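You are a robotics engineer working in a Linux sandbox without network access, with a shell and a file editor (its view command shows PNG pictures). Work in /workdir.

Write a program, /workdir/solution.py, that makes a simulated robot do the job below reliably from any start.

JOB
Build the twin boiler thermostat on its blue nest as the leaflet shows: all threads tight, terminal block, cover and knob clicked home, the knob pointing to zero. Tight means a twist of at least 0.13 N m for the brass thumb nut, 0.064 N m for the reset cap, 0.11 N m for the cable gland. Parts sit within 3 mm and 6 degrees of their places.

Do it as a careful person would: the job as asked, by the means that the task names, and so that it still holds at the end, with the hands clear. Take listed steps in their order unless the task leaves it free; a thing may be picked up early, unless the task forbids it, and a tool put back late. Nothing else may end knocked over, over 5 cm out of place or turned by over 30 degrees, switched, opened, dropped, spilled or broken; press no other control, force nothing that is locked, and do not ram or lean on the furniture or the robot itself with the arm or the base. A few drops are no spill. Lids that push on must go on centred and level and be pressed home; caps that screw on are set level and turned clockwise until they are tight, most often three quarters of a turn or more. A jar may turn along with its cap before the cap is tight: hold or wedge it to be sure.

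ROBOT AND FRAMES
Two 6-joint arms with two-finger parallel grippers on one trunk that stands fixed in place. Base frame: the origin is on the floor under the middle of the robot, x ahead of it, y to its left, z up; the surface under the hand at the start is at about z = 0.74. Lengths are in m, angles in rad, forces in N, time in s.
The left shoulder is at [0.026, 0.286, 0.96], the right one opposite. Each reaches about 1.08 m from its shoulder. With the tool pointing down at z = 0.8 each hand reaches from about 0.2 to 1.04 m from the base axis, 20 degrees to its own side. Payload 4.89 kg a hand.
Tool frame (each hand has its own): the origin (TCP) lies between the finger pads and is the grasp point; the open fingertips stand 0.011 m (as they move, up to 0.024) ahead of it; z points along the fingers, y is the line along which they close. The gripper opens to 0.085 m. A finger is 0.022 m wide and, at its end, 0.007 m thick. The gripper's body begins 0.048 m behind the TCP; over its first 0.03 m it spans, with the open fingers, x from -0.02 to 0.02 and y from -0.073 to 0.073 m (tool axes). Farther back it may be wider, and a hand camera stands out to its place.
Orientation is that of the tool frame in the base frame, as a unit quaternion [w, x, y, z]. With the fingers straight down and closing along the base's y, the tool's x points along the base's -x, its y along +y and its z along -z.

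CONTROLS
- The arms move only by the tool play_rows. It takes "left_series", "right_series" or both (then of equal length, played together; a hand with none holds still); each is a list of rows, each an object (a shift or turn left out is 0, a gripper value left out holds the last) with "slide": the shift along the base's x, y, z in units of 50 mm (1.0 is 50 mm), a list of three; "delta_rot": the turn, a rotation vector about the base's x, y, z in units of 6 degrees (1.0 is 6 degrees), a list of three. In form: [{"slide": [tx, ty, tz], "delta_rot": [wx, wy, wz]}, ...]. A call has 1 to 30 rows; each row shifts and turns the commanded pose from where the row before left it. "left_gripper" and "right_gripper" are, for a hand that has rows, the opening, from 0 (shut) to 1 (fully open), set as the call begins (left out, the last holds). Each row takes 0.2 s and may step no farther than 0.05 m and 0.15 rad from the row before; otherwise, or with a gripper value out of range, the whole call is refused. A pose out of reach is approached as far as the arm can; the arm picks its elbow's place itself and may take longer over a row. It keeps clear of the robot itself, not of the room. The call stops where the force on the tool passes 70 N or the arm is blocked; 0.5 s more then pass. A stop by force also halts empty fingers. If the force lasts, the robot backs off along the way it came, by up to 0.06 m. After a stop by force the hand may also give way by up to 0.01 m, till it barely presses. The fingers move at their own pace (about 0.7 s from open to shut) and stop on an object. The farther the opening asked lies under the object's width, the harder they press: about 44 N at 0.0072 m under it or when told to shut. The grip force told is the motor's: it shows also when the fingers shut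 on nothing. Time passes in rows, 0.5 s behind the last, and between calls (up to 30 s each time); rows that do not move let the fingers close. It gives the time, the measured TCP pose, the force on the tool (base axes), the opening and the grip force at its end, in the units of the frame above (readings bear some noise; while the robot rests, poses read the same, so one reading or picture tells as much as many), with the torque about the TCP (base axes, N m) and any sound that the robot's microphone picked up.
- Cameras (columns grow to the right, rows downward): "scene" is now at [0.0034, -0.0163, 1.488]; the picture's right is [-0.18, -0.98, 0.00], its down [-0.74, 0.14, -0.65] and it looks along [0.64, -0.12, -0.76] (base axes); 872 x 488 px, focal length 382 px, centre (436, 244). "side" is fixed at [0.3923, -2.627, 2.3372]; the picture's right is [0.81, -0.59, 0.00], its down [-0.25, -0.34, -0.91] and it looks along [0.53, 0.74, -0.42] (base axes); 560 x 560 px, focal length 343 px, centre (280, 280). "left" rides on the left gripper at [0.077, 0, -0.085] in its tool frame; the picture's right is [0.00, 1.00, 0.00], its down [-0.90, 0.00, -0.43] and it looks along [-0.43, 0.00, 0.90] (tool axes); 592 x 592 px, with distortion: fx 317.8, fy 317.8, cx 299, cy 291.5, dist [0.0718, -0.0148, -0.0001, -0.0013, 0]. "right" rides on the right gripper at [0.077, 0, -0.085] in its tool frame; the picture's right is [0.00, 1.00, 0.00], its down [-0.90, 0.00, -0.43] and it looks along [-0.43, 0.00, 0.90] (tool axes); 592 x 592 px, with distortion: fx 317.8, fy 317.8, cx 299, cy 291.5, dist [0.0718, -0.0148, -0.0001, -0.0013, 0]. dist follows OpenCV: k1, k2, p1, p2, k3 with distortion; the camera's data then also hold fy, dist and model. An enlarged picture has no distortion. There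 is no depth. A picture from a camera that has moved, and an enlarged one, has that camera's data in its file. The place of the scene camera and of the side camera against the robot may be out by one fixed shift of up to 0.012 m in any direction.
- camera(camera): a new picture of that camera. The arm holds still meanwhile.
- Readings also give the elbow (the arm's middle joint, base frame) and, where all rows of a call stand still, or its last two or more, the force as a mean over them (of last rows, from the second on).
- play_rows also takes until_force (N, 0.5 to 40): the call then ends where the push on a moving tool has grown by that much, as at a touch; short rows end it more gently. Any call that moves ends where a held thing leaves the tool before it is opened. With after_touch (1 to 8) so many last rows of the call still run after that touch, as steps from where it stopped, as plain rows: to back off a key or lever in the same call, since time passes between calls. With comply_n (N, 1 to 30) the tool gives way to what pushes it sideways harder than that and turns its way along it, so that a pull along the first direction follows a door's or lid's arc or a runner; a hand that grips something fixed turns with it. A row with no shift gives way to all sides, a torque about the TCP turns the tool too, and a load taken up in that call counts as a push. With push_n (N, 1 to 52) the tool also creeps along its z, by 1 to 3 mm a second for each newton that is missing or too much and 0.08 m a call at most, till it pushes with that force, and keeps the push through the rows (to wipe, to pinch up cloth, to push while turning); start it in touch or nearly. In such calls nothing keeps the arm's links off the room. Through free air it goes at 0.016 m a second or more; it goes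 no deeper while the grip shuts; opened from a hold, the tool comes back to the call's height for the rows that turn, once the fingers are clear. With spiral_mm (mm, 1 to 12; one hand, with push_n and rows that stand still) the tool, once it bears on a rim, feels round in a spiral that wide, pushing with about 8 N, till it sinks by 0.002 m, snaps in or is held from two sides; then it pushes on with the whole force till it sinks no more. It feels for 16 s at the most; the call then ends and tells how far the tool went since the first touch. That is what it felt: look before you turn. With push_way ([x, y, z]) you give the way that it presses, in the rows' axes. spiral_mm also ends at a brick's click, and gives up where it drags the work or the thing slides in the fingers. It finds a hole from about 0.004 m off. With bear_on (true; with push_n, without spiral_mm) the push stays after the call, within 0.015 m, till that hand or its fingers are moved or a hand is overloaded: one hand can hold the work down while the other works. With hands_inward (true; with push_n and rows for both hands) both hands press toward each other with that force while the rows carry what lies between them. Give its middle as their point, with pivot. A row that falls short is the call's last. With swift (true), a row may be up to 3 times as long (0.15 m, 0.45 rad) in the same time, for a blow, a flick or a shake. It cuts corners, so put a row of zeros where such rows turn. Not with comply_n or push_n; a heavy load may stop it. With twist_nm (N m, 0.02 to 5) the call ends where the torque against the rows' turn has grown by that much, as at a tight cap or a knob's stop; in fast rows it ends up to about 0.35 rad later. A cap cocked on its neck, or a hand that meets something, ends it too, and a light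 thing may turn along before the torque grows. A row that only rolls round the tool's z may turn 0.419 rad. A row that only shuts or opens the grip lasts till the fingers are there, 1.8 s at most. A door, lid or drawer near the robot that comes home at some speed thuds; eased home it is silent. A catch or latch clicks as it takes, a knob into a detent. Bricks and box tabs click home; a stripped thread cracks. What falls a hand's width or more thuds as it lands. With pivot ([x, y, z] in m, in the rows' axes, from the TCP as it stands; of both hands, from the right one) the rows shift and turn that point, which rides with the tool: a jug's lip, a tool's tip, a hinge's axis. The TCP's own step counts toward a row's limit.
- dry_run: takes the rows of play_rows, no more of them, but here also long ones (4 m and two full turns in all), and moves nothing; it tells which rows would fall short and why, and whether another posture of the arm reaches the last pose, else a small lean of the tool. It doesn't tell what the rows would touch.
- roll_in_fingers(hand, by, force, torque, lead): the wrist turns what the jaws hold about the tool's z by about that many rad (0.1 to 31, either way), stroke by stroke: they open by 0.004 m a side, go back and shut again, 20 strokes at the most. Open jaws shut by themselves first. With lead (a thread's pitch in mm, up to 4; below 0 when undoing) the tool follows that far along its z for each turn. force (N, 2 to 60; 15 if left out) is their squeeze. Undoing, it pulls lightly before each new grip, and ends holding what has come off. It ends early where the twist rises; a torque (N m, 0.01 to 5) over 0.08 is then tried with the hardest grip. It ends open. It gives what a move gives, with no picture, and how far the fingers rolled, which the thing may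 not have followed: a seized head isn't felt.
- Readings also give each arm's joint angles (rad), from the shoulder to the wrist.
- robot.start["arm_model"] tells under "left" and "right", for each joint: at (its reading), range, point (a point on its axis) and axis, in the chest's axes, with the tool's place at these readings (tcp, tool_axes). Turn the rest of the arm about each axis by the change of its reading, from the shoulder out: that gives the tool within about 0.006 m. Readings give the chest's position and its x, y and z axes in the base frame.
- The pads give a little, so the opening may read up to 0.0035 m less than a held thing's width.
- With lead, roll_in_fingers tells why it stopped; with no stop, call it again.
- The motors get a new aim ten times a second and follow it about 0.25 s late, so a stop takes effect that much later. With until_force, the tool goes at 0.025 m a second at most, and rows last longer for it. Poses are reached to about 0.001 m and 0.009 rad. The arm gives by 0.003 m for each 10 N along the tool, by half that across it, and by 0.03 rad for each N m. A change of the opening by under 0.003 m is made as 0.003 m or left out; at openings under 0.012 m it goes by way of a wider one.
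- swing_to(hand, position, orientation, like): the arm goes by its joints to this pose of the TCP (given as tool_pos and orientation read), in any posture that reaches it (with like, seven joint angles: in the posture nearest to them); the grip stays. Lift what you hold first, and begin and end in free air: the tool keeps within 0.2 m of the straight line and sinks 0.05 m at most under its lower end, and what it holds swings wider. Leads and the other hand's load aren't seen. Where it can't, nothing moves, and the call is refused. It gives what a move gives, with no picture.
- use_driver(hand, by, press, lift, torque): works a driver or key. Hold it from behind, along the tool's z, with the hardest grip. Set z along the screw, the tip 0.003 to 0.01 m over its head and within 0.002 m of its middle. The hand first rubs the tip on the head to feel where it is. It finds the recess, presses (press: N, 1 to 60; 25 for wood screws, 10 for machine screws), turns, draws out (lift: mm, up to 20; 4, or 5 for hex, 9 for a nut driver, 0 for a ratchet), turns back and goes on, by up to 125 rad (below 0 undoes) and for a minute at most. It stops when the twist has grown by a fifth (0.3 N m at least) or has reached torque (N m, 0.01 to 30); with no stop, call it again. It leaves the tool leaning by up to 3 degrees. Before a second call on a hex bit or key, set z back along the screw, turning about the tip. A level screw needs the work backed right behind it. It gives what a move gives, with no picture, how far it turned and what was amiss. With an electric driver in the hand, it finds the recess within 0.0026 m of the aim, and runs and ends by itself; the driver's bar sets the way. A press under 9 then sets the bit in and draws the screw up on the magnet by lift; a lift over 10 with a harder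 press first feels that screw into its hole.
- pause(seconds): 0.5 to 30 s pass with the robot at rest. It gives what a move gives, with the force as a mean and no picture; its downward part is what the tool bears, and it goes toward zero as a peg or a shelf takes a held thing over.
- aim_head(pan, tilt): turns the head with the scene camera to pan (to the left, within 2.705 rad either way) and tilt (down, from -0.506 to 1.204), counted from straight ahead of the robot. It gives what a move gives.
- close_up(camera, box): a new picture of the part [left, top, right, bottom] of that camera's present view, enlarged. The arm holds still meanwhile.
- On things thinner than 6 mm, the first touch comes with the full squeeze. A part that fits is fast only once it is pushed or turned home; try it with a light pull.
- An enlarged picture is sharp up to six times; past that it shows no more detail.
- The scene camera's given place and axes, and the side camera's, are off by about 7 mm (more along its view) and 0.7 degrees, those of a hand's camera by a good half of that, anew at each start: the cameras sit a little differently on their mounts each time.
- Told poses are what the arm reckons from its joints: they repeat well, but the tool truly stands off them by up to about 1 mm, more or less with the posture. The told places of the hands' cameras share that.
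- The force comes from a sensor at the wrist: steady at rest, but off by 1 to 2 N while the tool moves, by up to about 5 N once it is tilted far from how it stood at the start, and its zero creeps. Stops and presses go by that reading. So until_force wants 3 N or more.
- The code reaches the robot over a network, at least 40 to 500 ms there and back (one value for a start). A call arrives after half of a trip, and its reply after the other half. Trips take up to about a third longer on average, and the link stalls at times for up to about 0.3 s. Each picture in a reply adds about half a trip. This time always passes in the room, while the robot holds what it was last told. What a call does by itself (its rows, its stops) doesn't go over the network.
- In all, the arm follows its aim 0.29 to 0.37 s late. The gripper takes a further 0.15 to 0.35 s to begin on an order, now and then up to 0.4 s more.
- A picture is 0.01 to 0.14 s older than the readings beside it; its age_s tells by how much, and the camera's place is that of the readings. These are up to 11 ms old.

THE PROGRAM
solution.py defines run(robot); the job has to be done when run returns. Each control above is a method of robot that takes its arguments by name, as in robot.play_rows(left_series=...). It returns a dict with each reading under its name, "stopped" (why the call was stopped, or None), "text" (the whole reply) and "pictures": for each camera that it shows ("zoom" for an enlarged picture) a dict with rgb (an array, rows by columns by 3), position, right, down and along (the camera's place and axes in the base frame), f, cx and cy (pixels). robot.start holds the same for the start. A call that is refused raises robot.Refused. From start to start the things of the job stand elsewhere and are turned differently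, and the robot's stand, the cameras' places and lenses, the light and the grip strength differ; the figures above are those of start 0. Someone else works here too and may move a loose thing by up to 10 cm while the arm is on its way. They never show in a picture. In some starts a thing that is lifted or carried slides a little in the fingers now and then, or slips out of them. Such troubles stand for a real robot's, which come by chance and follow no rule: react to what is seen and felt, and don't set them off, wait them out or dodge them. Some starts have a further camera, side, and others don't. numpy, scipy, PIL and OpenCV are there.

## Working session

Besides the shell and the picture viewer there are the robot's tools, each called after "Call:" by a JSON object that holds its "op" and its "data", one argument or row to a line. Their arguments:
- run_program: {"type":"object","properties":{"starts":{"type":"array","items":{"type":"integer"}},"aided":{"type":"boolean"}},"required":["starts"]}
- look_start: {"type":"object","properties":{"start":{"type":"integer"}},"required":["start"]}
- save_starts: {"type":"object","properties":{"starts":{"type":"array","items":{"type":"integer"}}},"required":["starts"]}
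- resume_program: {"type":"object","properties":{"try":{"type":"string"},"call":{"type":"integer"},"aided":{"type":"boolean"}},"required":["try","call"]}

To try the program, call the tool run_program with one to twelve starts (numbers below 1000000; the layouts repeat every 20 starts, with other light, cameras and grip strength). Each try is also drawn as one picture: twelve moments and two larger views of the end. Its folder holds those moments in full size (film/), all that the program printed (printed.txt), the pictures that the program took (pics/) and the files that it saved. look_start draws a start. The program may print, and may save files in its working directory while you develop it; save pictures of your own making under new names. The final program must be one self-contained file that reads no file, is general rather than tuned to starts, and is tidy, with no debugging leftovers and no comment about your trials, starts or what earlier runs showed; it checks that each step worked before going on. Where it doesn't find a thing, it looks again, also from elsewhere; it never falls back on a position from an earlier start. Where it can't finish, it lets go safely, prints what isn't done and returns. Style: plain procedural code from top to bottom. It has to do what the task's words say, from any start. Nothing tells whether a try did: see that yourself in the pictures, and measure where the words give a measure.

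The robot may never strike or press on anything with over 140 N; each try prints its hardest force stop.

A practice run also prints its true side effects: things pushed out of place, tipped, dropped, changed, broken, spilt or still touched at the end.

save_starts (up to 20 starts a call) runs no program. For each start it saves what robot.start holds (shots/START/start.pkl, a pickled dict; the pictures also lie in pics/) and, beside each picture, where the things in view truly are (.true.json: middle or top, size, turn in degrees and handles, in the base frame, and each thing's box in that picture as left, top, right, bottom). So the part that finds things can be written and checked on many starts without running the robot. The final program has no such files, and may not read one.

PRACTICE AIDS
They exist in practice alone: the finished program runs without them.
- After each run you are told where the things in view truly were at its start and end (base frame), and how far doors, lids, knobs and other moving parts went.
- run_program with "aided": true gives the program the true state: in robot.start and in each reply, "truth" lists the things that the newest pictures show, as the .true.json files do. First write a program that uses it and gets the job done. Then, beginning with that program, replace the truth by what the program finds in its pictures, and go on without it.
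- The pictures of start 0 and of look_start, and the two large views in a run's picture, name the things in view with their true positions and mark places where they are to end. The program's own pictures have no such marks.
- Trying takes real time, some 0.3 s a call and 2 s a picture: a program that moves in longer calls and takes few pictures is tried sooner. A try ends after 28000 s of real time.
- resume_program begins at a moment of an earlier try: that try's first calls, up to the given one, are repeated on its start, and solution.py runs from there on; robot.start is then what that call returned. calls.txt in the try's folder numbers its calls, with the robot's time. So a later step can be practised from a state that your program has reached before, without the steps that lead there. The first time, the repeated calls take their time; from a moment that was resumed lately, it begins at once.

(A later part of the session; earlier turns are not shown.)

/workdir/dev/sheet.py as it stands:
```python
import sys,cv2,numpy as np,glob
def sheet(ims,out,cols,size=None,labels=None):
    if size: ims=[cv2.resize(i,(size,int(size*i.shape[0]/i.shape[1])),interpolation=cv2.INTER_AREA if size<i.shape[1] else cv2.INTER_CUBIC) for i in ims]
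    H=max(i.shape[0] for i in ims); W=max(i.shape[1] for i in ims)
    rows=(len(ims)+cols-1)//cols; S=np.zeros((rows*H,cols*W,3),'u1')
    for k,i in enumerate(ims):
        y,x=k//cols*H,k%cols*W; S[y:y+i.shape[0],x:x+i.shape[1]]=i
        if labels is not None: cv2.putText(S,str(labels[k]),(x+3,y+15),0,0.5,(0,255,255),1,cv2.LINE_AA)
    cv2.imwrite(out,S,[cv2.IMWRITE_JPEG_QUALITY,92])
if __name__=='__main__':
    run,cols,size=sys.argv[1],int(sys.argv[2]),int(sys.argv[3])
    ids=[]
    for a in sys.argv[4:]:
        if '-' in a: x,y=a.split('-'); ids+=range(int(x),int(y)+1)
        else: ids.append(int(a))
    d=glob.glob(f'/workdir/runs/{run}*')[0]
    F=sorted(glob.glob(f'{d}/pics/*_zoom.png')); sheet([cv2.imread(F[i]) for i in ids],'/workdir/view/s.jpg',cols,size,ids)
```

Call:
{"op": "run_program", "data": {
  "starts": [20,23]
}}

```text
start 20: the program ran to its end; ended at 105 s after 68 calls; force stops 0; side effects: none; picture: runs/008_start20/film.png
truly, at the start (base frame, m): thermostat chassis middle [0.559, 0.173, 0.78], turned -7.0 degrees; bulb sensor middle [0.8, -0.14, 0.751], turned -67.0 degrees; ceramic switch deck middle [0.513, 0.284, 0.755], turned 158.0 degrees; push pin middle [0.642, 0.251, 0.75], turned -19.0 degrees; copper contact blade middle [0.706, 0.134, 0.744], turned -132.0 degrees; return spring middle [0.593, -0.355, 0.747], turned 161.0 degrees; bulb sensor middle [0.809, 0.146, 0.751], turned 60.0 degrees; ceramic switch deck middle [0.82, -0.03, 0.755], turned -9.0 degrees; push pin middle [0.809, 0.221, 0.75], turned 91.0 degrees; copper contact blade middle [0.749, 0.347, 0.744], turned -154.0 degrees; return spring middle [0.578, -0.326, 0.747], turned -27.0 degrees; spindle bridge middle [0.495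, -0.019, 0.765], turned 89.0 degrees; dial bezel middle [0.693, -0.434, 0.744], turned -135.0 degrees; terminal block middle [0.786, -0.403, 0.748], turned 20.0 degrees; brass thumb nut middle [0.498, 0.045, 0.746], turned -123.0 degrees; brass thumb nut middle [0.545, -0.027, 0.745], turned 171.0 degrees
truly, at the end (base frame, m): thermostat chassis middle [0.559, 0.173, 0.78], turned -7.0 degrees; bulb sensor middle [0.628, 0.07, 0.751], turned -87.0 degrees; ceramic switch deck middle [0.513, 0.284, 0.755], turned 158.0 degrees; push pin middle [0.642, 0.251, 0.75], turned -19.0 degrees; copper contact blade middle [0.706, 0.134, 0.744], turned -132.0 degrees; bulb sensor middle [0.809, 0.146, 0.751], turned 60.0 degrees; ceramic switch deck middle [0.82, -0.03, 0.755], turned -9.0 degrees; push pin middle [0.809, 0.221, 0.75], turned 91.0 degrees; copper contact blade middle [0.749, 0.347, 0.744], turned -154.0 degrees; spindle bridge middle [0.495, -0.019, 0.765], turned 89.0 degrees; brass thumb nut middle [0.498, 0.045, 0.746], turned -123.0 degrees; brass thumb nut middle [0.545, -0.027, 0.745], turned 171.0 degrees; thermostat cover middle [0.754, -0.277, 0.769], turned -161.0 degrees; reset cap middle [0.542, -0.197, 0.748], turned -126.0 degrees; twin thermostat leaflet middle [1.005, -0.113, 0.873], turned -81.0 degrees
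  [0 t0 r8] plan sensor at [ 39.86 130.59  11.25] right w36 z68.0 3>2 way1.0 n2 to None c17 6s
  short -3.86
  there True 4.0700250161537035
CHECKPOINT call 19 t 34.30 hop
  [19 t34 r73] plan sensor at [-170.55  -40.25    7.44] left w36 z71.9 47>30 way1.0 n1 to rack c12 1s
  take failed
  [32 t50 r109] plan sensor at [-170.89  -39.73    7.85] left w36 z68.0 4>2 way1.0 n2 to None c17 6s
  take failed
  [44 t69 r148] plan sensor at [-170.73  -39.03    8.09] left w36 z68.0 4>2 way1.0 n2 to None c17 6s
  take failed
  [56 t88 r184] plan sensor at [-171.35  -39.58    8.74] left w36 z71.9 49>30 way1.0 n1 to rack c12 1s
  take failed

start 23: the program ran to its end; ended at 314 s after 188 calls; force stops 0; side effects: none; picture: runs/008_start23/film.png
truly, at the start (base frame, m): thermostat chassis middle [0.495, 0.185, 0.783], turned -90.0 degrees; bulb sensor middle [0.619, -0.082, 0.786], turned 140.0 degrees; ceramic switch deck middle [0.765, 0.073, 0.755], turned 69.0 degrees; push pin middle [0.783, 0.155, 0.75], turned 74.0 degrees; copper contact blade middle [0.83, 0.252, 0.744], turned -145.0 degrees; return spring middle [0.811, -0.041, 0.747], turned -151.0 degrees; bulb sensor middle [0.582, 0.138, 0.751], turned 51.0 degrees; ceramic switch deck middle [0.534, -0.078, 0.755], turned 144.0 degrees; push pin middle [0.633, 0.344, 0.75], turned 14.0 degrees; copper contact blade middle [0.459, 0.324, 0.744], turned -73.0 degrees; return spring middle [0.55, -0.236, 0.747], turned -138.0 degrees; spindle bridge middle [0.517, -0.31, 0.766], turned -16.0 degrees; dial bezel middle [0.513, -0.29, 0.744], turned 145.0 degrees; terminal block middle [0.665, -0.272, 0.748], turned -106.0 degrees; brass thumb nut middle [0.448, -0.441, 0.745],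 turned 54.0 degrees; brass thumb nut middle [0.766, -0.184, 0.745], turned 74.0 degrees
truly, at the end (base frame, m): thermostat chassis middle [0.62, -0.05, 0.845], turned -90.0 degrees; bulb sensor middle [0.621, -0.014, 0.791], turned 48.0 degrees; ceramic switch deck middle [0.621, -0.061, 0.847], turned -90.0 degrees; push pin middle [0.783, 0.155, 0.75], turned 74.0 degrees; copper contact blade middle [0.83, 0.252, 0.744], turned -145.0 degrees; return spring middle [0.811, -0.041, 0.747], turned -151.0 degrees; bulb sensor middle [0.621, -0.061, 0.791], turned -15.0 degrees; ceramic switch deck middle [0.621, -0.013, 0.847], turned -90.0 degrees; push pin middle [0.633, 0.344, 0.75], turned 14.0 degrees; copper contact blade middle [0.459, 0.324, 0.744], turned -73.0 degrees; return spring middle [0.55, -0.236, 0.747], turned -138.0 degrees; spindle bridge middle [0.517, -0.31, 0.766], turned -16.0 degrees; dial bezel middle [0.513, -0.29, 0.744], turned 145.0 degrees; terminal block middle [0.665, -0.272, 0.748], turned -106.0 degrees; brass thumb nut middle [0.448, -0.441, 0.745], turned 54.0 degrees; brass thumb nut middle [0.766, -0.184, 0.745], turned 74.0 degrees
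  [0 t0 r3] plan sensor at [31.93 -1.52 45.69] left w36 z68.2 8>0 way1.0 n1 to rack c8 1s
  short -0.13
  there True 1.8222464800102562
CHECKPOINT call 22 t 37.00 staged
  [22 t37 r84] plan sensor at [-187.35  -38.75   11.02] left w36 z68.0 3>1 way1.0 n2 to None c18 7s
  short -1.24
  there True 1.356603013484984
CHECKPOINT call 41 t 72.40 hop
  [41 t72 r158] plan sensor at [-459.49  160.13    9.82] left w36 z70.7 62>15 way1.0 n1 to rack c12 1s
  short 0.51
  there True 0.9511590391092329
CHECKPOINT call 62 t 108.20 staged
  [62 t108 r236] plan chassis at [-234.99 -125.05   42.71] left w42 z6.5 0>0 way1.0 n1 to nest c6 1s
  short -0.56
  there True 0.4788845379297421
CHECKPOINT call 83 t 137.30 chassis
  [83 t137 r306] plan sensor at [-270.    80.    43.5] left w36 z68.2 0>0 way1.0 n1 to nest c8 1s
  short 0.2
  there True 0.9022081411508446
CHECKPOINT call 104 t 171.40 sensor
  [104 t171 r378] plan sensor at [-200.    80.    43.5] left w36 z68.2 0>0 way1.0 n1 to nest c8 1s
  short -1.34
  there True 1.2230815422574348
CHECKPOINT call 125 t 205.60 sensor
  [125 t206 r461] plan deck at [ 27.83 -85.71  15.22] left w48 z8.7 30>30 way1.0 n2 to None c15 7s
  short 0.27
  there True 0.9719168015335677
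CHECKPOINT call 144 t 238.40 hop
  [144 t238 r531] plan deck at [-100.   -130.81   15.9 ] right w48 z2.0 0>0 way1.0 n1 to nest c7 0s
  short 1.35
  there True 1.4733950057753926
CHECKPOINT call 166 t 274.00 deck
  [166 t274 r634] plan deck at [-122.75  144.99   15.39] left w48 z2.0 0>0 way1.0 n1 to nest c7 0s
  short -0.01
  there True 0.5389129387000393
CHECKPOINT call 188 t 313.40 deck
```

```bash
cd /workdir && cat runs/008_start20/log.txt | cut -c1-260 | head -75; cat > dev/ov.py <<'E'
import sys,glob,cv2,os
sys.path.insert(0,'/workdir/dev')
from sheet import sheet
d=glob.glob(f'/workdir/runs/{sys.argv[1]}*')[0] if not os.path.isdir('/workdir/runs/'+sys.argv[1]) else '/workdir/runs/'+sys.argv[1]
a,b=int(sys.argv[2]),int(sys.argv[3]); pat=sys.argv[4] if len(sys.argv)>4 else ''
F=[f for f in sorted(glob.glob(d+'/ov/*.jpg')) if a<=int(os.path.basename(f)[:4])<=b and pat in os.path.basename(f)]
F=list({os.path.basename(f)[:4]:f for f in F}.values())
n=len(F); sheet([cv2.imread(f) for f in F],'/workdir/view/s.jpg',4 if n<=12 else 5 if n<=20 else 6 if n<=30 else 8,420 if n<=12 else 360 if n<=20 else 300 if n<=30 else 240)
E
python3 dev/ov.py 008_start20 0 44
```

```text
  [0 t0 r8] plan sensor at [ 39.86 130.59  11.25] right w36 z68.0 3>2 way1.0 n2 to None c17 6s
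    #1 10.6 play_rows {'right_series': 9, 'right_gripper': 0.494} -> [ 51.53  95.98 102.25] F[-0.1 -0.4  0.7] Tz-0.010 gap42.4 g0 
      fit sensor v1 d[-0.3   0.1  -0.32] r[ 0.38 -0.97  0.17] s0.55
    #3 12.1 play_rows {'right_series': 1} -> [52.5  97.   82.11] F[ 0.  -0.8  0.6] Tz0.010 gap42.4 g0 
    #4 14.4 play_rows {'right_series': 8, 'until_force': 6.0} -> [50.43 98.28 46.8 ] F[0.4 0.8 0.9] Tz-0.010 gap42.4 g0 
      fit sensor v2 d[-0.16 -0.04  0.43] r[-0.02  0.   -0.11] s0.54
    #6 16.3 play_rows {'right_series': 4, 'until_force': 6.0} -> [50.37 99.68 31.85] F[0.5 0.1 0. ] Tz0.010 gap42.4 g0 
    #7 17.4 play_rows {'right_series': 1, 'right_gripper': 0.365} -> [50.37 99.78 32.05] F[ 0.6 -0.1  0.3] Tz0.010 gap34.8 g17 
      fit sensor in hand v1 d[-0.17 -0.11  0.04] r[ 0.03 -0.06  0.11] s0.58 at [-30.56  -0.06  23.22]
      fit sensor in hand v1 d[-0.55  0.02  1.96] r[-0.01  2.05 -0.05] s0.63 at [-31.11  -0.05  25.19]
    #9 20.0 play_rows {'right_series': 8} -> [ 50.54  99.43 101.22] F[ 0.3  0.  -0.6] Tz-0.020 gap34.8 g16 
    #10 22.5 play_rows {'right_series': 8} -> [-156.17  -61.23  108.55] F[ 0.4 -0.3 -0.3] Tz0.000 gap34.8 g17 
      fit sensor in hand v1 d[-1.61 -0.47  1.47] r[ 0.19 -2.03  0.62] s0.64 at [-32.72  -0.52  26.66]
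    #12 23.9 play_rows {'right_series': 3} -> [-157.48  -60.86  108.06] F[ 0.6  0.  -0.1] Tz-0.010 gap34.8 g17 
    #13 27.4 play_rows {'right_series': 14, 'until_force': 6.0} -> [-169.53  -71.9    44.05] F[-0.5  0.3  0.1] Tz-0.010 gap34.8 g17 
      fit sensor in hand v1 d[-1.59  0.    1.86] r[-0.03 -1.57 -0.08] s0.65 at [-32.7   -0.05  27.05]
    #15 28.7 play_rows {'right_series': 1} -> [-169.54  -71.94   44.06] F[0.3 0.4 0.3] Tz0.000 gap34.8 g16 
    #16 30.7 play_rows {'right_series': 6, 'until_force': 4} -> [-170.73  -72.65   32.06] F[ 0.6 -0.3  1.3] Tz0.020 gap34.8 g16 {'stopped': "stopped in row 6 (right hand): the force on the tool changed by as much as was asked; the commanded pose now lies on th
  short -3.86
    #17 32.4 play_rows {'right_series': 1, 'right_gripper': 0.494} -> [-170.73  -72.65   32.16] F[ 0.7 -0.5  1. ] Tz0.010 gap41.6 g0 
    #18 34.3 play_rows {'right_series': 7} -> [-170.67  -72.42   77.06] F[ 0.6  0.3 -0.5] Tz-0.020 gap41.6 g0 
      fit sensor v1 d[0.08 0.16 0.18] r[ 0.01 -0.45  0.04] s0.54
  there True 4.0700250161537035
CHECKPOINT call 19 t 34.30 hop
  [19 t34 r73] plan sensor at [-170.55  -40.25    7.44] left w36 z71.9 47>30 way1.0 n1 to rack c12 1s
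    #20 37.6 play_rows {'right_series': 19} -> [-170.51  -72.36   77.03] F[ 0.6  0.3 -0.4] Tz-0.040 gap41.6 g0 
    #21 39.3 play_rows {'left_series': 8, 'left_gripper': 0.494} -> [-246.35 -129.8   329.53] F[ 0.2 -0.1  0.1] Tz0.000 gap42.4 g0 
      fit sensor v1 d[0.51 0.32 0.1 ] r[ 0.19 -1.79  0.86] s0.48
    #23 40.6 play_rows {'left_series': 12} -> [-241.69 -128.56  314.28] F[-0.1 -0.3  0.2] Tz0.000 gap42.4 g0 
    #24 41.5 play_rows {'left_series': 30, 'until_force': 6.0} -> [-241.69 -128.36  314.18] F[ 0.  -0.3  0.2] Tz0.000 gap42.4 g0 
    #25 42.4 play_rows {'left_series': 29, 'until_force': 6.0} -> [-241.69 -128.36  314.08] F[-0.1 -0.4  0.2] Tz0.000 gap42.4 g0 
      fit sensor v2 d[0.01 0.02 0.32] r[-0.   -0.12 -0.03] s0.49
    #27 43.6 play_rows {'left_series': 30, 'until_force': 6.0} -> [-241.64 -128.53  314.31] F[-0.1 -0.4  0.2] Tz0.000 gap42.4 g0 
    #28 44.5 play_rows {'left_series': 30, 'until_force': 6.0} -> [-241.64 -128.53  314.31] F[-0.1 -0.4  0.2] Tz0.000 gap42.4 g0 
    #29 45.4 play_rows {'left_series': 16, 'until_force': 6.0} -> [-241.64 -128.53  314.31] F[ 0.  -0.3  0.3] Tz-0.010 gap42.4 g0 
    #30 46.7 play_rows {'left_series': 1, 'left_gripper': 0.365} -> [-241.64 -128.53  314.31] F[-0.1 -0.2  0.1] Tz0.000 gap31.6 g0 
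    #31 48.0 play_rows {'left_series': 1, 'left_gripper': 0.494} -> [-241.64 -128.53  314.31] F[-0.3 -0.3  0.2] Tz0.000 gap42.4 g0 
    #32 50.4 play_rows {'left_series': 9} -> [-241.76 -209.88  388.87] F[ 0.3 -0.3  0. ] Tz0.000 gap42.4 g0 
  take failed
  [32 t50 r109] plan sensor at [-170.89  -39.73    7.85] left w36 z68.0 4>2 way1.0 n2 to None c17 6s
    #33 58.7 play_rows {'left_series': 9, 'left_gripper': 0.494} -> [-219.25 -169.36  300.76] F[ 0.1 -0.3  0.2] Tz-0.010 gap42.4 g0 
      fit sensor v1 d[ 0.97 -0.27  0.22] r[-0.12 -0.26 -0.63] s0.51
    #35 59.9 play_rows {'left_series': 10} -> [-219.53 -169.01  300.71] F[ 0.  -0.3  0. ] Tz-0.010 gap42.4 g0 
    #36 60.8 play_rows {'left_series': 30, 'until_force': 6.0} -> [-219.63 -169.11  299.71] F[-0.3 -0.2  0.3] Tz-0.010 gap42.4 g0 
    #37 61.7 play_rows {'left_series': 26, 'until_force': 6.0} -> [-219.63 -168.31  298.71] F[ 0.  -0.2  0. ] Tz-0.020 gap42.4 g0 
      fit sensor v2 d[-0.27  0.11  0.02] r[-0.03  0.05 -0.14] s0.47
    #39 62.9 play_rows {'left_series': 30, 'until_force': 6.0} -> [-219.57 -168.64  298.49] F[-0.2 -0.3 -0.2] Tz-0.010 gap42.4 g0 
    #40 63.8 play_rows {'left_series': 30, 'until_force': 6.0} -> [-219.57 -168.64  298.49] F[ 0.  -0.3  0.3] Tz-0.010 gap42.4 g0 
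    #41 64.7 play_rows {'left_series': 13, 'until_force': 6.0} -> [-219.57 -168.64  298.49] F[-0.2 -0.3  0. ] Tz-0.010 gap42.4 g0 
    #42 66.0 play_rows {'left_series': 1, 'left_gripper': 0.365} -> [-219.57 -168.64  298.49] F[-0.1 -0.3 -0.3] Tz-0.010 gap31.6 g0 
    #43 67.3 play_rows {'left_series': 1, 'left_gripper': 0.494} -> [-219.57 -168.64  298.49] F[ 0.1 -0.3 -0.4] Tz-0.010 gap42.4 g0 
    #44 69.4 play_rows {'left_series': 7} -> [-219.24 -173.99  368.4 ] F[ 0.  -0.3 -0.5] Tz-0.010 gap42.4 g0 
  take failed
  [44 t69 r148] plan sensor at [-170.73  -39.03    8.09] left w36 z68.0 4>2 way1.0 n2 to None c17 6s
    #45 77.2 play_rows {'left_series': 8, 'left_gripper': 0.494} -> [-211.59 -157.93  324.69] F[ 0.3 -0.5  0. ] Tz-0.010 gap42.4 g0 
      fit sensor v1 d[-0.41  0.52  0.19] r[0.14 0.1  0.76] s0.51
    #47 78.6 play_rows {'left_series': 11} -> [-211.51 -158.15  324.68] F[ 0.  -0.4  0.2] Tz0.000 gap42.4 g0 
    #48 79.5 play_rows {'left_series': 30, 'until_force': 6.0} -> [-211.41 -158.15  324.68] F[ 0.1 -0.4  0.1] Tz0.000 gap42.4 g0 
    #49 80.4 play_rows {'left_series': 30, 'until_force': 6.0} -> [-211.51 -158.05  324.68] F[ 0.1 -0.4  0.3] Tz-0.010 gap42.4 g0 
      fit sensor v2 d[-0.14  0.1   0.45] r[ 0.02 -0.05  0.09] s0.52
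    #51 81.6 play_rows {'left_series': 30, 'until_force': 6.0} -> [-211.46 -158.01  324.81] F[ 0.1 -0.3  0.2] Tz-0.010 gap42.4 g0 
    #52 82.4 play_rows {'left_series': 30, 'until_force': 6.0} -> [-211.36 -158.01  324.81] F[ 0.1 -0.5  0.2] Tz-0.010 gap42.4 g0 
    #53 83.3 play_rows {'left_series': 18, 'until_force': 6.0} -> [-211.36 -158.11  324.81] F[ 0.  -0.4  0.4] Tz-0.010 gap42.4 g0 
    #54 84.6 play_rows {'left_series': 1, 'left_gripper': 0.365} -> [-211.46 -158.01  324.91] F[ 0.1 -0.1  0.4] Tz0.000 gap31.6 g0 
    #55 85.9 play_rows {'left_series': 1, 'left_gripper': 0.494} -> [-211.46 -158.01  324.91] F[ 0.  -0.2  0.3] Tz-0.010 gap42.4 g0 
    #56 88.0 play_rows {'left_series': 7} -> [-211.03 -163.36  394.42] F[ 0.  -0.4 -0.4] Tz-0.010 gap42.4 g0 
  take failed
  [56 t88 r184] plan sensor at [-171.35  -39.58    8.74] left w36 z71.9 49>30 way1.0 n1 to rack c12 1s
    #57 93.3 play_rows {'left_series': 24, 'left_gripper': 0.494} -> [-193.52 -169.27  266.04] F[ 0.7 -1.  -0.5] Tz0.060 gap42.4 g0 
      fit sensor v1 d[ 0.   -1.24  0.26] r[ 0.02 -0.04  0.1 ] s0.51
    #59 94.5 play_rows {'left_series': 13} -> [-193.68 -169.07  265.6 ] F[ 0.7 -1.  -0.8] Tz0.060 gap42.4 g0 
    #60 95.5 play_rows {'left_series': 30, 'until_force': 6.0} -> [-193.68 -169.07  265.6 ] F[ 0.6 -0.7 -0.4] Tz0.040 gap42.4 g0 
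    #61 96.3 play_rows {'left_series': 19, 'until_force': 6.0} -> [-193.68 -169.07  265.6 ] F[ 0.5 -0.7 -0.4] Tz0.040 gap42.4 g0 
      fit sensor v2 d[-0.12  0.08  0.36] r[-0.    0.   -0.02] s0.51
    #63 97.6 play_rows {'left_series': 30, 'until_force': 6.0} -> [-193.6  -169.02  265.62] F[ 0.5 -0.8 -0.5] Tz0.050 gap42.4 g0 
```

View /workdir/view/s.jpg

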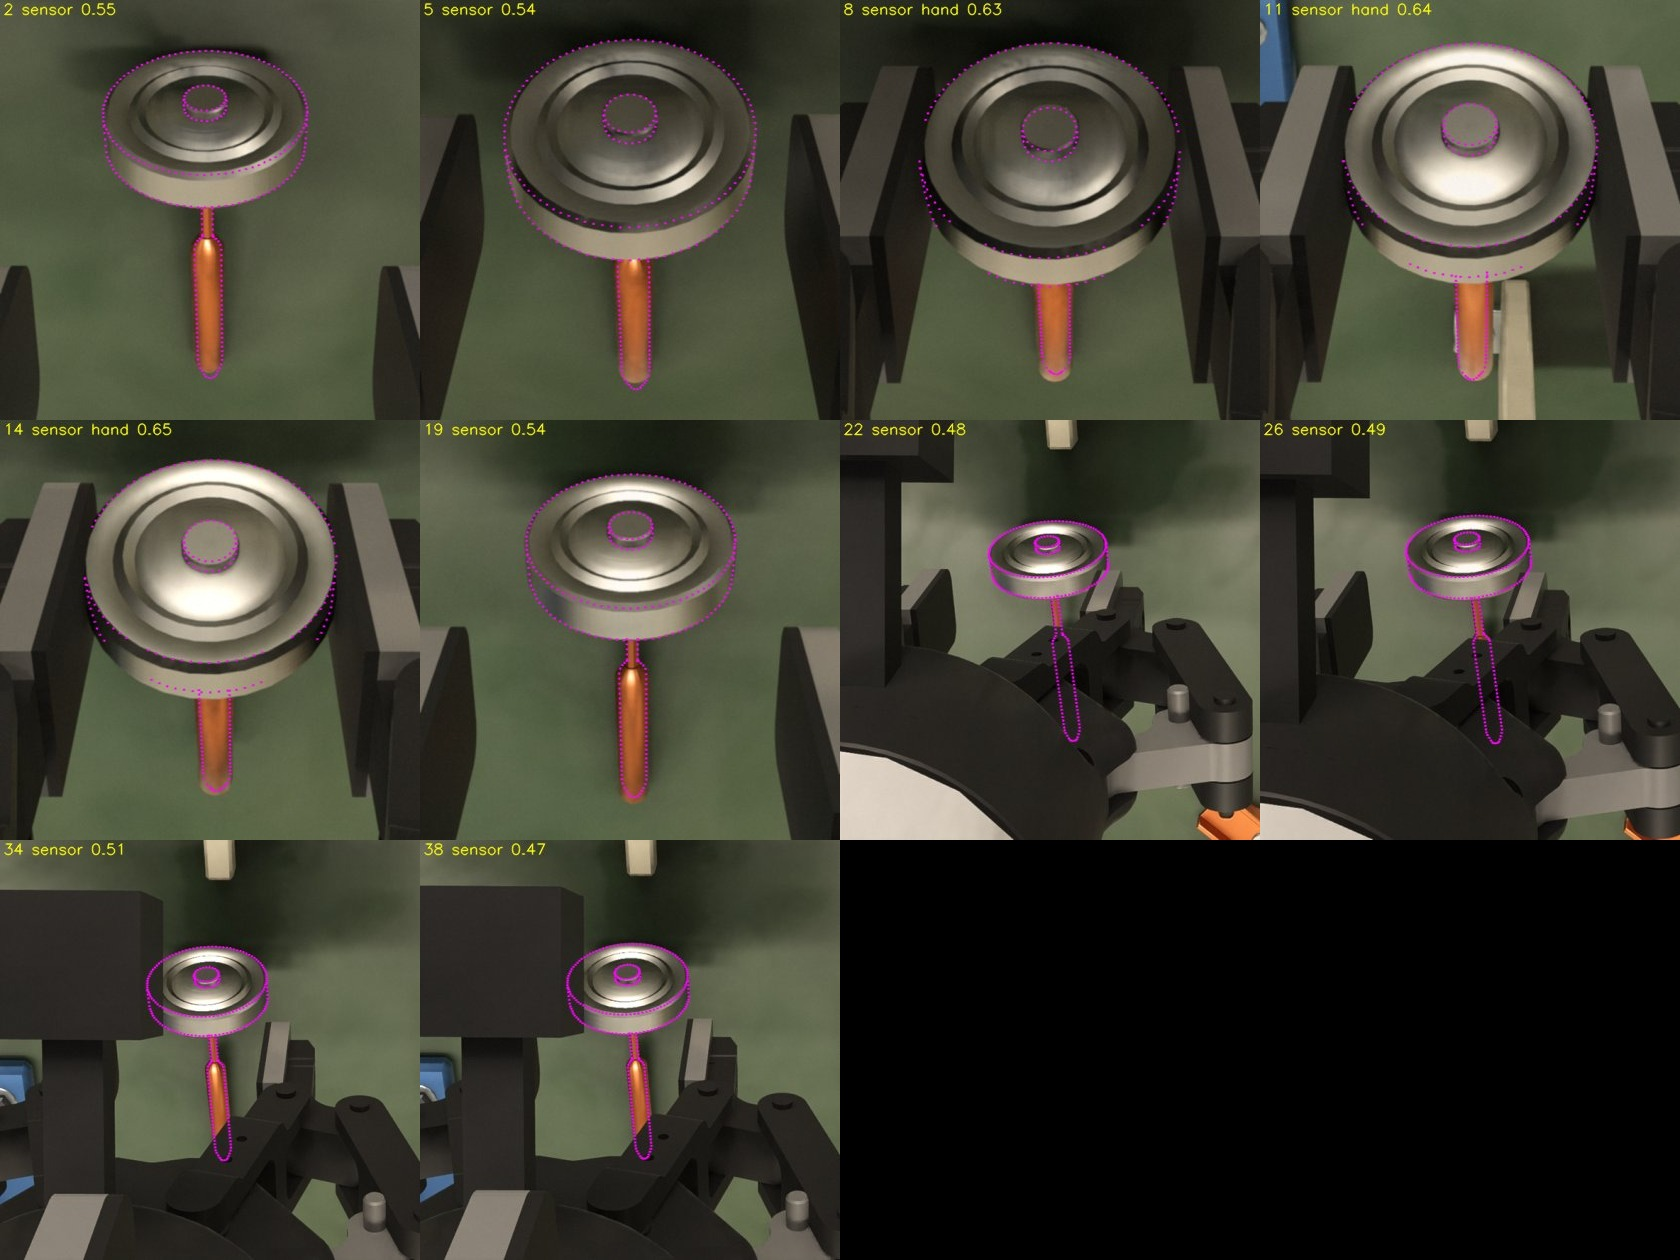

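```bash
cd /workdir && sed -n '/CHECKPOINT call 62/,$p' runs/008_start23/log.txt | sed 's/the force on the tool changed.*//; s/play_rows//' | cut -c1-170; python3 dev/ov.py 008_start23 62 170; python3 - <<'E'
import pickle
E
```

```text
CHECKPOINT call 62 t 108.20 staged
  [62 t108 r236] plan chassis at [-234.99 -125.05   42.71] left w42 z6.5 0>0 way1.0 n1 to nest c6 1s
    #63 112.6  {'left_series': 11, 'left_gripper': 0.567} -> [-247.45 -124.64   98.15] F[0.4 0.3 0.3] Tz0.010 gap48.0 g0 
      fit chassis v1 d[-0.41  0.07  0.82] r[-0.1  -0.2  -0.04] s0.73
    #65 114.3  {'left_series': 1} -> [-247.27 -125.96   89.41] F[0.3 0.8 0.9] Tz0.020 gap48.0 g0 
    #66 116.6  {'left_series': 8, 'until_force': 6.0} -> [-247.07 -125.36   54.51] F[-0.1  1.   0.6] Tz0.010 gap48.0 g0 
      fit chassis v2 d[-0.04  0.    0.1 ] r[ 0.03 -0.03  0.  ] s0.70
    #68 118.7  {'left_series': 4, 'until_force': 6.0} -> [-246.96 -124.93   38.36] F[0.1 0.5 0.5] Tz0.000 gap48.0 g0 
    #69 120.0  {'left_series': 1, 'left_gripper': 0.438} -> [-247.06 -125.03   38.46] F[0.1 0.5 0.6] Tz0.010 gap42.2 g25 
      fit chassis in hand v1 d[-0.01  0.44  0.06] r[0.05 0.02 0.08] s0.64 at [-11.98  -0.02  -5.17]
      fit chassis in hand v1 d[-0.02  0.01  0.2 ] r[ 0.01  0.   -0.01] s0.64 at [-12.    -0.01  -4.97]
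    #71 122.9  {'left_series': 8} -> [-247.23 -125.37  109.51] F[-0.1  1.  -1.5] Tz-0.010 gap42.2 g24 
    #72 125.8  {'left_series': 9} -> [-10.68  89.29 129.81] F[-0.7  0.3 -1.3] Tz-0.020 gap42.2 g24 
      fit chassis in hand v1 d[-0.13  0.04  0.28] r[-0.02  0.09  0.  ] s0.69 at [-12.13   0.03  -4.68]
      group v1 d[-0.35 -0.01  0.59] r[-0.01  0.01 -0.03] s0.44
    #75 128.3  {'left_series': 3} -> [-13.51   0.05 129.98] F[ 0.4  0.  -2. ] Tz0.000 gap42.2 g24 
    #76 129.6  {'left_series': 3, 'until_force': 6.0} -> [-10.91   0.55 116.28] F[ 0.   1.1 -2. ] Tz0.010 gap42.2 g24 
      fit chassis in hand v1 d[-0.13  0.03  0.23] r[-0.03  0.08 -0.02] s0.63 at [-12.13   0.02  -4.74]
      group v2 d[-0.48 -0.05  0.35] r[-0.01  0.01  0.01] s0.70
    #79 131.6  {'left_series': 1} -> [-11.82  -0.92 114.46] F[ 0.1  0.7 -1.7] Tz0.010 gap42.2 g25 
    #80 133.8  {'left_series': 8, 'until_force': 8} -> [-12.02  -0.22  99.66] F[-0.1  0.2 -1.1] Tz0.010 gap42.2 g25 {'stopped': "stopped in row 8 (left hand): 
  short -0.56
    #81 135.2  {'left_series': 1, 'left_gripper': 0.567} -> [-11.92  -0.22  99.76] F[-0.1  0.3  0.9] Tz0.010 gap48.0 g0 
    #82 137.3  {'left_series': 7} -> [-12.22  -0.42 159.36] F[0.2 0.6 0. ] Tz-0.030 gap48.0 g0 
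      fit chassis v1 d[ 0.17 -0.09  0.38] r[ 0.07 -0.22  0.02] s0.74
  there True 0.4788845379297421
CHECKPOINT call 83 t 137.30 chassis
  [83 t137 r306] plan sensor at [-270.    80.    43.5] left w36 z68.2 0>0 way1.0 n1 to nest c8 1s
    #84 142.1  {'left_series': 13, 'left_gripper': 0.494} -> [-269.88   79.79  156.62] F[0.5 0.2 0.6] Tz-0.010 gap41.9 g0 
      fit sensor v1 d[-1.7  -0.1   0.01] r[-0.33  0.95  0.  ] s0.68
    #86 143.6  {'left_series': 1} -> [-269.82   78.83  146.63] F[0.5 0.6 0.7] Tz0.020 gap41.9 g0 
    #87 145.9  {'left_series': 8, 'until_force': 6.0} -> [-269.62   79.23  112.03] F[0.  0.7 0.2] Tz-0.010 gap41.9 g0 
      fit sensor v2 d[ 0.38 -0.09  0.  ] r[-0.08 -0.54  0.  ] s0.66
    #89 147.9  {'left_series': 4, 'until_force': 6.0} -> [-270.37   79.38   96.29] F[0.  0.4 0.8] Tz0.000 gap41.9 g0 
    #90 149.3  {'left_series': 1, 'left_gripper': 0.365} -> [-270.27   79.38   96.49] F[0.3 0.5 0.8] Tz0.000 gap35.2 g20 
      fit sensor in hand v1 d[-0.23 -0.07  0.  ] r[ 0.13 -0.1   0.  ] s0.62 at [-0.28 -0.21 52.99]
      fit sensor in hand v1 d[-1.28 -0.14  0.87] r[ 0.14 -1.09 -0.  ] s0.64 at [-1.55 -0.35 53.86]
    #92 152.2  {'left_series': 8} -> [-270.33   78.81  166.01] F[ 0.6  0.8 -0.8] Tz-0.010 gap35.2 g20 
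    #93 155.9  {'left_series': 14} -> [-35.71   0.17 219.13] F[0.7 0.4 0.3] Tz0.000 gap35.2 g20 
      fit sensor in hand v1 d[-0.25 -0.12  0.43] r[ 0.09 -0.02  0.  ] s0.68 at [-1.8  -0.46 54.29]
      group v1 d[-0.21 -0.11 -0.38] r[0.03 0.1  0.02] s0.76
    #96 158.3  {'left_series': 2} -> [-36.24  -0.21 186.65] F[-0.3 -0.1  0.6] Tz0.000 gap35.2 g20 
    #97 159.7  {'left_series': 3, 'until_force': 6.0} -> [-35.14  -0.11 171.65] F[0.  0.1 0.2] Tz0.000 gap35.2 g20 
      fit sensor in hand v1 d[-0.33 -0.15  0.44] r[ 0.11 -0.13  0.  ] s0.67 at [-1.89 -0.5  54.3 ]
      group v2 d[-0.23 -0.05 -0.21] r[0.05 0.15 0.01] s0.76
    #100 161.8  {'left_series': 1} -> [-36.     0.21 172.58] F[-0.1  0.   0. ] Tz0.010 gap35.2 g19 
    #101 167.9  {'left_series': 26, 'until_force': 8} -> [-35.5    0.5  103.48] F[-0.5  0.9  0.9] Tz0.000 gap35.2 g19 {'stopped': "stopped in row 26 (left hand): 
  short 0.2
    #102 169.3  {'left_series': 1, 'left_gripper': 0.494} -> [-35.5    0.5  103.48] F[-0.1  0.9  0.8] Tz0.000 gap42.2 g0 
    #103 171.4  {'left_series': 7} -> [-34.4    0.31 163.18] F[ 0.2  0.7 -0.3] Tz-0.010 gap42.2 g0 
      fit sensor v1 d[ 0.19  0.08 -0.22] r[ 0.06 -0.24 -0.  ] s0.76
  there True 0.9022081411508446
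CHECKPOINT call 104 t 171.40 sensor
  [104 t171 r378] plan sensor at [-200.    80.    43.5] left w36 z68.2 0>0 way1.0 n1 to nest c8 1s
    #105 176.0  {'left_series': 11, 'left_gripper': 0.494} -> [-200.89   79.49  157.2 ] F[-0.3 -0.1  0.5] Tz-0.020 gap42.2 g0 
      fit sensor v1 d[-2.06  0.03 -0.08] r[-0.56  1.34  0.  ] s0.67
    #107 177.6  {'left_series': 1} -> [-200.06   79.92  146.65] F[0.1 0.4 0.4] Tz0.000 gap42.2 g0 
    #108 179.9  {'left_series': 8, 'until_force': 6.0} -> [-201.76   78.72  111.35] F[-0.5  0.4  0.7] Tz0.000 gap42.2 g0 
      fit sensor v2 d[0.49 0.3  0.47] r[ 0.45 -0.81 -0.  ] s0.64
    #110 182.1  {'left_series': 4, 'until_force': 6.0} -> [-200.1    79.06   97.13] F[0.2 1.2 0.3] Tz0.010 gap42.2 g0 
    #111 183.6  {'left_series': 1, 'left_gripper': 0.365} -> [-200.1    78.96   97.23] F[0.2 1.3 0.2] Tz0.010 gap34.9 g19 
      fit sensor in hand v1 d[ 0.   -0.35  0.05] r[ 0.1  -0.09 -0.  ] s0.58 at [ 0.16 -0.21 53.4 ]
      fit sensor in hand v1 d[-1.63 -0.1   1.24] r[-0.04 -1.31 -0.01] s0.61 at [-1.48 -0.31 54.63]
    #113 186.6  {'left_series': 8} -> [-200.41   78.99  166.96] F[ 0.2  0.6 -0.5] Tz-0.020 gap34.9 g20 
    #114 189.7  {'left_series': 11} -> [ 11.91  -0.45 218.87] F[0.  0.9 0. ] Tz-0.020 gap34.9 g19 
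      fit sensor in hand v1 d[-0.95  0.46  0.94] r[-0.93 -0.54 -0.02] s0.69 at [-2.43  0.15 55.58]
      group v1 d[-0.32 -0.19  0.15] r[-0.    0.19 -0.14] s0.80
    #117 192.4  {'left_series': 2} -> [ 11.67   0.75 187.94] F[-0.5  0.1  0.8] Tz-0.010 gap34.9 g20 
    #118 193.7  {'left_series': 3, 'until_force': 6.0} -> [ 12.17   0.15 173.34] F[-0.2 -0.1  0.1] Tz0.000 gap34.9 g20 
      fit sensor in hand v1 d[-0.95 -0.29  0.95] r[ 0.38 -0.52  0.01] s0.67 at [-2.43 -0.6  55.59]
      group v2 d[-0.36 -0.25 -0.12] r[-0.01  0.24 -0.15] s0.78
    #121 196.1  {'left_series': 1} -> [ 11.89   0.21 172.21] F[-0.6  0.4 -0.1] Tz0.000 gap34.9 g19 
    #122 201.7  {'left_series': 25, 'until_force': 8} -> [ 11.9    0.11 103.41] F[0.5 0.5 1.2] Tz0.000 gap34.9 g20 {'stopped': "stopped in row 25 (left hand): 
  short -1.34
    #123 203.5  {'left_series': 1, 'left_gripper': 0.494} -> [ 11.9    0.11 103.41] F[0.3 0.4 0.6] Tz0.000 gap41.9 g0 
    #124 205.6  {'left_series': 7} -> [ 13.09  -0.29 163.41] F[-0.1  0.5  0.6] Tz-0.030 gap41.9 g0 
      fit sensor v1 d[ 0.23 -0.29  0.54] r[-0.42 -0.3  -0.  ] s0.76
  there True 1.2230815422574348
CHECKPOINT call 125 t 205.60 sensor
  [125 t206 r461] plan deck at [ 27.83 -85.71  15.22] left w48 z8.7 30>30 way1.0 n2 to None c15 7s
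    #126 215.4  {'left_series': 9, 'left_gripper': 0.635} -> [   4.78 -116.4   100.03] F[0.2 2.4 1.1] Tz-0.130 gap54.1 g0 
      fit deck v1 d[-0.79  0.03  0.56] r[-0.01 -0.02 -0.01] s0.87
    #128 217.1  {'left_series': 2} -> [  16.11 -103.72   71.52] F[0.3 2.2 1.1] Tz-0.130 gap54.1 g0 
    #129 219.4  {'left_series': 8, 'until_force': 6.0} -> [ 25.31 -89.02  40.32] F[0.2 3.3 0.9] Tz-0.190 gap54.1 g0 
      fit deck v2 d[ 0.24 -0.07 -0.32] r[-0.03 -0.05 -0.01] s0.85
    #131 221.5  {'left_series': 4, 'until_force': 6.0} -> [ 30.35 -83.57  26.84] F[0.3 2.6 0.9] Tz-0.160 gap54.1 g0 
    #132 222.9  {'left_series': 1, 'left_gripper': 0.506} -> [ 30.35 -82.77  26.94] F[0.  2.8 1. ] Tz-0.160 gap48.0 g20 
      fit deck in hand v1 d[ 0.17  0.05 -0.04] r[ 0.14 -0.12  0.04] s0.85 at [9.65 0.03 7.74]
      fit deck in hand v1 d[ 0.12  0.   -0.2 ] r[0.05 0.02 0.02] s0.84 at [9.77 0.03 7.54]
    #134 225.8  {'left_series': 8} -> [ 30.6  -83.35  97.23] F[0.2 2.8 0.2] Tz-0.190 gap48.0 g20 
    #135 227.8  {'left_series': 6} -> [-100.09 -125.29  101.93] F[1.6 2.5 1.4] Tz-0.190 gap48.0 g20 
      fit deck in hand v1 d[-0.05 -0.03  0.04] r[ 0.04 -0.01  0.01] s0.83 at [ 9.72 -0.    7.58]
    #137 229.8  {'left_series': 3} -> [ -99.88 -125.5    50.36] F[1.  3.5 1.9] Tz-0.220 gap48.0 g20 
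    #138 231.4  {'left_series': 4, 'until_force': 6.0} -> [ -99.98 -125.6    34.66] F[1.1 2.8 1.3] Tz-0.180 gap48.0 g20 
      fit deck in hand v1 d[ 0.   -0.03 -0.01] r[0.04 0.   0.02] s0.84 at [9.77 0.   7.53]
    #140 233.0  {'left_series': 1} -> [-100.08 -125.12   34.8 ] F[1.2 3.2 1.6] Tz-0.200 gap48.0 g20 
    #141 234.7  {'left_series': 5, 'until_force': 4} -> [-100.08 -125.72   27.3 ] F[0.8 3.5 2.3] Tz-0.250 gap48.0 g19 {'stopped': "stopped in row 5 (left hand): 
  short 0.27
    #142 236.2  {'left_series': 1, 'left_gripper': 0.635} -> [ -99.98 -125.82   27.3 ] F[0.8 3.3 2.3] Tz-0.210 gap54.4 g0 
    #143 238.4  {'left_series': 7} -> [ -99.17 -156.02   79.  ] F[1.4 3.  1.4] Tz-0.200 gap54.4 g0 
      fit deck v1 d[-0.56 -0.05  0.11] r[ 0.   -0.03 -0.09] s0.86
  there True 0.9719168015335677
CHECKPOINT call 144 t 238.40 hop
  [144 t238 r531] plan deck at [-100.   -130.81   15.9 ] right w48 z2.0 0>0 way1.0 n1 to nest c7 0s
    #145 243.2  {'left_series': 16} -> [-669.89 -200.6   361.17] F[-0.3  0.5  0.2] Tz-0.010 gap54.4 g0 
    #146 247.5  {'right_series': 17, 'right_gripper': 0.635} -> [-100.24 -131.14   98.6 ] F[ 0.3 -0.3  0. ] Tz0.010 gap54.4 g0 
      fit deck v1 d[0.3  0.08 0.06] r[ 0.   -0.01 -0.06] s0.86
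    #148 249.2  {'right_series': 1} -> [ -99.69 -130.36   73.67] F[0.  0.4 0.2] Tz0.000 gap54.4 g0 
    #149 251.3  {'right_series': 7, 'until_force': 6.0} -> [ -99.99 -130.06   39.07] F[ 0.  -0.3  0.6] Tz0.010 gap54.4 g0 
      fit deck v2 d[ 0.06  0.02 -0.34] r[ 0.   -0.02 -0.  ] s0.85
    #151 253.4  {'right_series': 4, 'until_force': 6.0} -> [-100.27 -129.87   23.37] F[ 0.6 -0.2  0.6] Tz0.020 gap54.4 g0 
    #152 254.7  {'right_series': 1, 'right_gripper': 0.506} -> [-100.27 -129.87   23.57] F[ 0.6 -0.1  0.6] Tz0.010 gap48.0 g20 
      fit deck in hand v1 d[0.23 0.03 0.08] r[ 0.01 -0.07  0.01] s0.82 at [ 0.81 -0.15  8.02]
      fit deck in hand v1 d[-0.11  0.02  0.19] r[-0.02 -0.15  0.01] s0.82 at [ 0.7  -0.13  8.21]
    #154 257.6  {'right_series': 8} -> [-100.18 -130.26   93.38] F[-0.1  0.  -0.8] Tz-0.020 gap48.0 g20 
    #155 261.1  {'right_series': 13} -> [-36.81   0.16 184.98] F[-0.4  0.2 -0.8] Tz0.010 gap48.0 g21 
      fit deck in hand v1 d[-0.03  0.01  0.01] r[-0.03  0.02  0.  ] s0.80 at [ 0.67 -0.12  8.22]
      group v1 d[ 0.59 -0.37 -0.88] r[-0.    0.09 -0.02] s0.68
    #158 263.9  {'right_series': 2} -> [-35.97   0.08 149.2 ] F[-0.1  0.  -0.2] Tz0.010 gap48.0 g20 
    #159 265.5  {'right_series': 4, 'until_force': 6.0} -> [-36.97   0.38 134.2 ] F[ 0.2 -0.2 -0.2] Tz0.020 gap48.0 g20 
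      fit deck in hand v1 d[-0.    0.01 -0.01] r[-0.02 -0.01  0.02] s0.80 at [ 0.7  -0.12  8.19]
      group v2 d[ 0.61 -0.38 -0.84] r[ 0.    0.08 -0.03] s0.64
    #162 267.8  {'right_series': 1} -> [-35.7    0.24 134.22] F[ 0.  -0.1 -0.2] Tz0.010 gap48.0 g20 
    #163 270.5  {'right_series': 10, 'until_force': 8} -> [-36.8    0.54 115.52] F[-0.2 -0.1  0.5] Tz0.010 gap48.0 g20 {'stopped': "stopped in row 10 (right hand): 
  short 1.35
    #164 271.8  {'right_series': 1, 'right_gripper': 0.635} -> [-36.8    0.54 115.52] F[0.1 0.  0.2] Tz0.000 gap54.4 g0 
    #165 274.0  {'right_series': 7} -> [-36.4    0.54 175.82] F[ 0.  -0.1 -0.8] Tz-0.010 gap54.4 g0 
      fit deck v1 d[ 0.41  0.09 -0.03] r[ 0.07 -0.16 -0.03] s0.75
  there True 1.4733950057753926
CHECKPOINT call 166 t 274.00 deck
  [166 t274 r634] plan deck at [-122.75  144.99   15.39] left w48 z2.0 0>0 way1.0 n1 to nest c7 0s
    #167 279.1  {'right_series': 16} -> [ 570.24 -199.91  359.59] F[ 0.3  0.  -0.3] Tz0.010 gap54.4 g0 
    #168 284.2  {'left_series': 17, 'left_gripper': 0.635} -> [-113.67  140.24   98.18] F[0.2 0.9 0. ] Tz-0.020 gap54.4 g0 
      fit deck v1 d[-0.39 -0.2   0.46] r[ 0.01 -0.    0.07] s0.85
    #170 286.7  {'left_series': 1} -> [-112.48  140.45   74.09] F[0.3 1.1 0.5] Tz-0.010 gap54.4 g0 
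    #171 289.1  {'left_series': 8, 'until_force': 6.0} -> [-112.97  140.95   38.49] F[0.4 0.7 1.1] Tz0.000 gap54.4 g0 
      fit deck v2 d[ 0.04  0.08 -0.51] r[ 0.03 -0.01  0.03] s0.82
    #173 291.1  {'left_series': 4, 'until_force': 6.0} -> [-113.41  141.82   23.14] F[0.6 0.4 1. ] Tz-0.010 gap54.4 g0 
    #174 292.5  {'left_series': 1, 'left_gripper': 0.506} -> [-113.41  141.82   23.14] F[0.3 0.8 0.7] Tz-0.010 gap48.0 g24 
      fit deck in hand v1 d[-0.21 -0.63 -0.08] r[ 0.01 -0.24 -0.25] s0.77 at [-9.85 -0.05  7.7 ]
      fit deck in hand v1 d[ 0.13  0.01 -0.19] r[-0.09 -0.04 -0.02] s0.77 at [-9.72 -0.04  7.51]
    #176 295.4  {'left_series': 8} -> [-112.84  141.65   92.92] F[ 0.2  0.3 -0.3] Tz-0.020 gap48.0 g24 
    #177 300.6  {'left_series': 22} -> [  2.    -0.41 184.33] F[0.2 0.3 0.2] Tz0.000 gap48.0 g24 
      fit deck in hand v1 d[-0.06  0.01  0.05] r[0.02 0.06 0.05] s0.78 at [-9.78 -0.03  7.56]
      group v1 d[0.45 0.69 0.89] r[ 0.01 -0.05 -0.01] s0.64
    #180 303.3  {'left_series': 2} -> [  1.29   0.63 150.66] F[-0.1  0.6  0.3] Tz0.000 gap48.0 g24 
    #181 304.9  {'left_series': 4, 'until_force': 6.0} -> [  1.79   0.73 136.26] F[0.1 0.7 0.8] Tz0.000 gap48.0 g24 
      fit deck in hand v1 d[-0.01  0.01  0.  ] r[0.04 0.05 0.04] s0.77 at [-9.73 -0.02  7.51]
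      group v2 d[0.24 0.57 0.34] r[-0.    0.03 -0.02] s0.63
    #184 307.2  {'left_series': 1} -> [  2.22  -0.55 135.69] F[0.2 0.4 0.8] Tz-0.010 gap48.0 g23 
    #185 309.9  {'left_series': 10, 'until_force': 8} -> [  1.82   0.15 115.09] F[-0.5  0.2  0.3] Tz0.000 gap48.0 g24 {'stopped': "stopped in row 10 (left hand): 
  short -0.01
    #186 311.2  {'left_series': 1, 'left_gripper': 0.635} -> [  0.82   1.45 115.09] F[0.3 0.5 1.1] Tz-0.010 gap54.4 g0 
    #187 313.4  {'left_series': 7} -> [  1.71   0.95 174.59] F[ 0.6  0.5 -0.1] Tz-0.020 gap54.7 g0 
      fit deck v1 d[0.24 0.59 0.28] r[-0.07 -0.07 -0.34] s0.75
  there True 0.5389129387000393
CHECKPOINT call 188 t 313.40 deck
```

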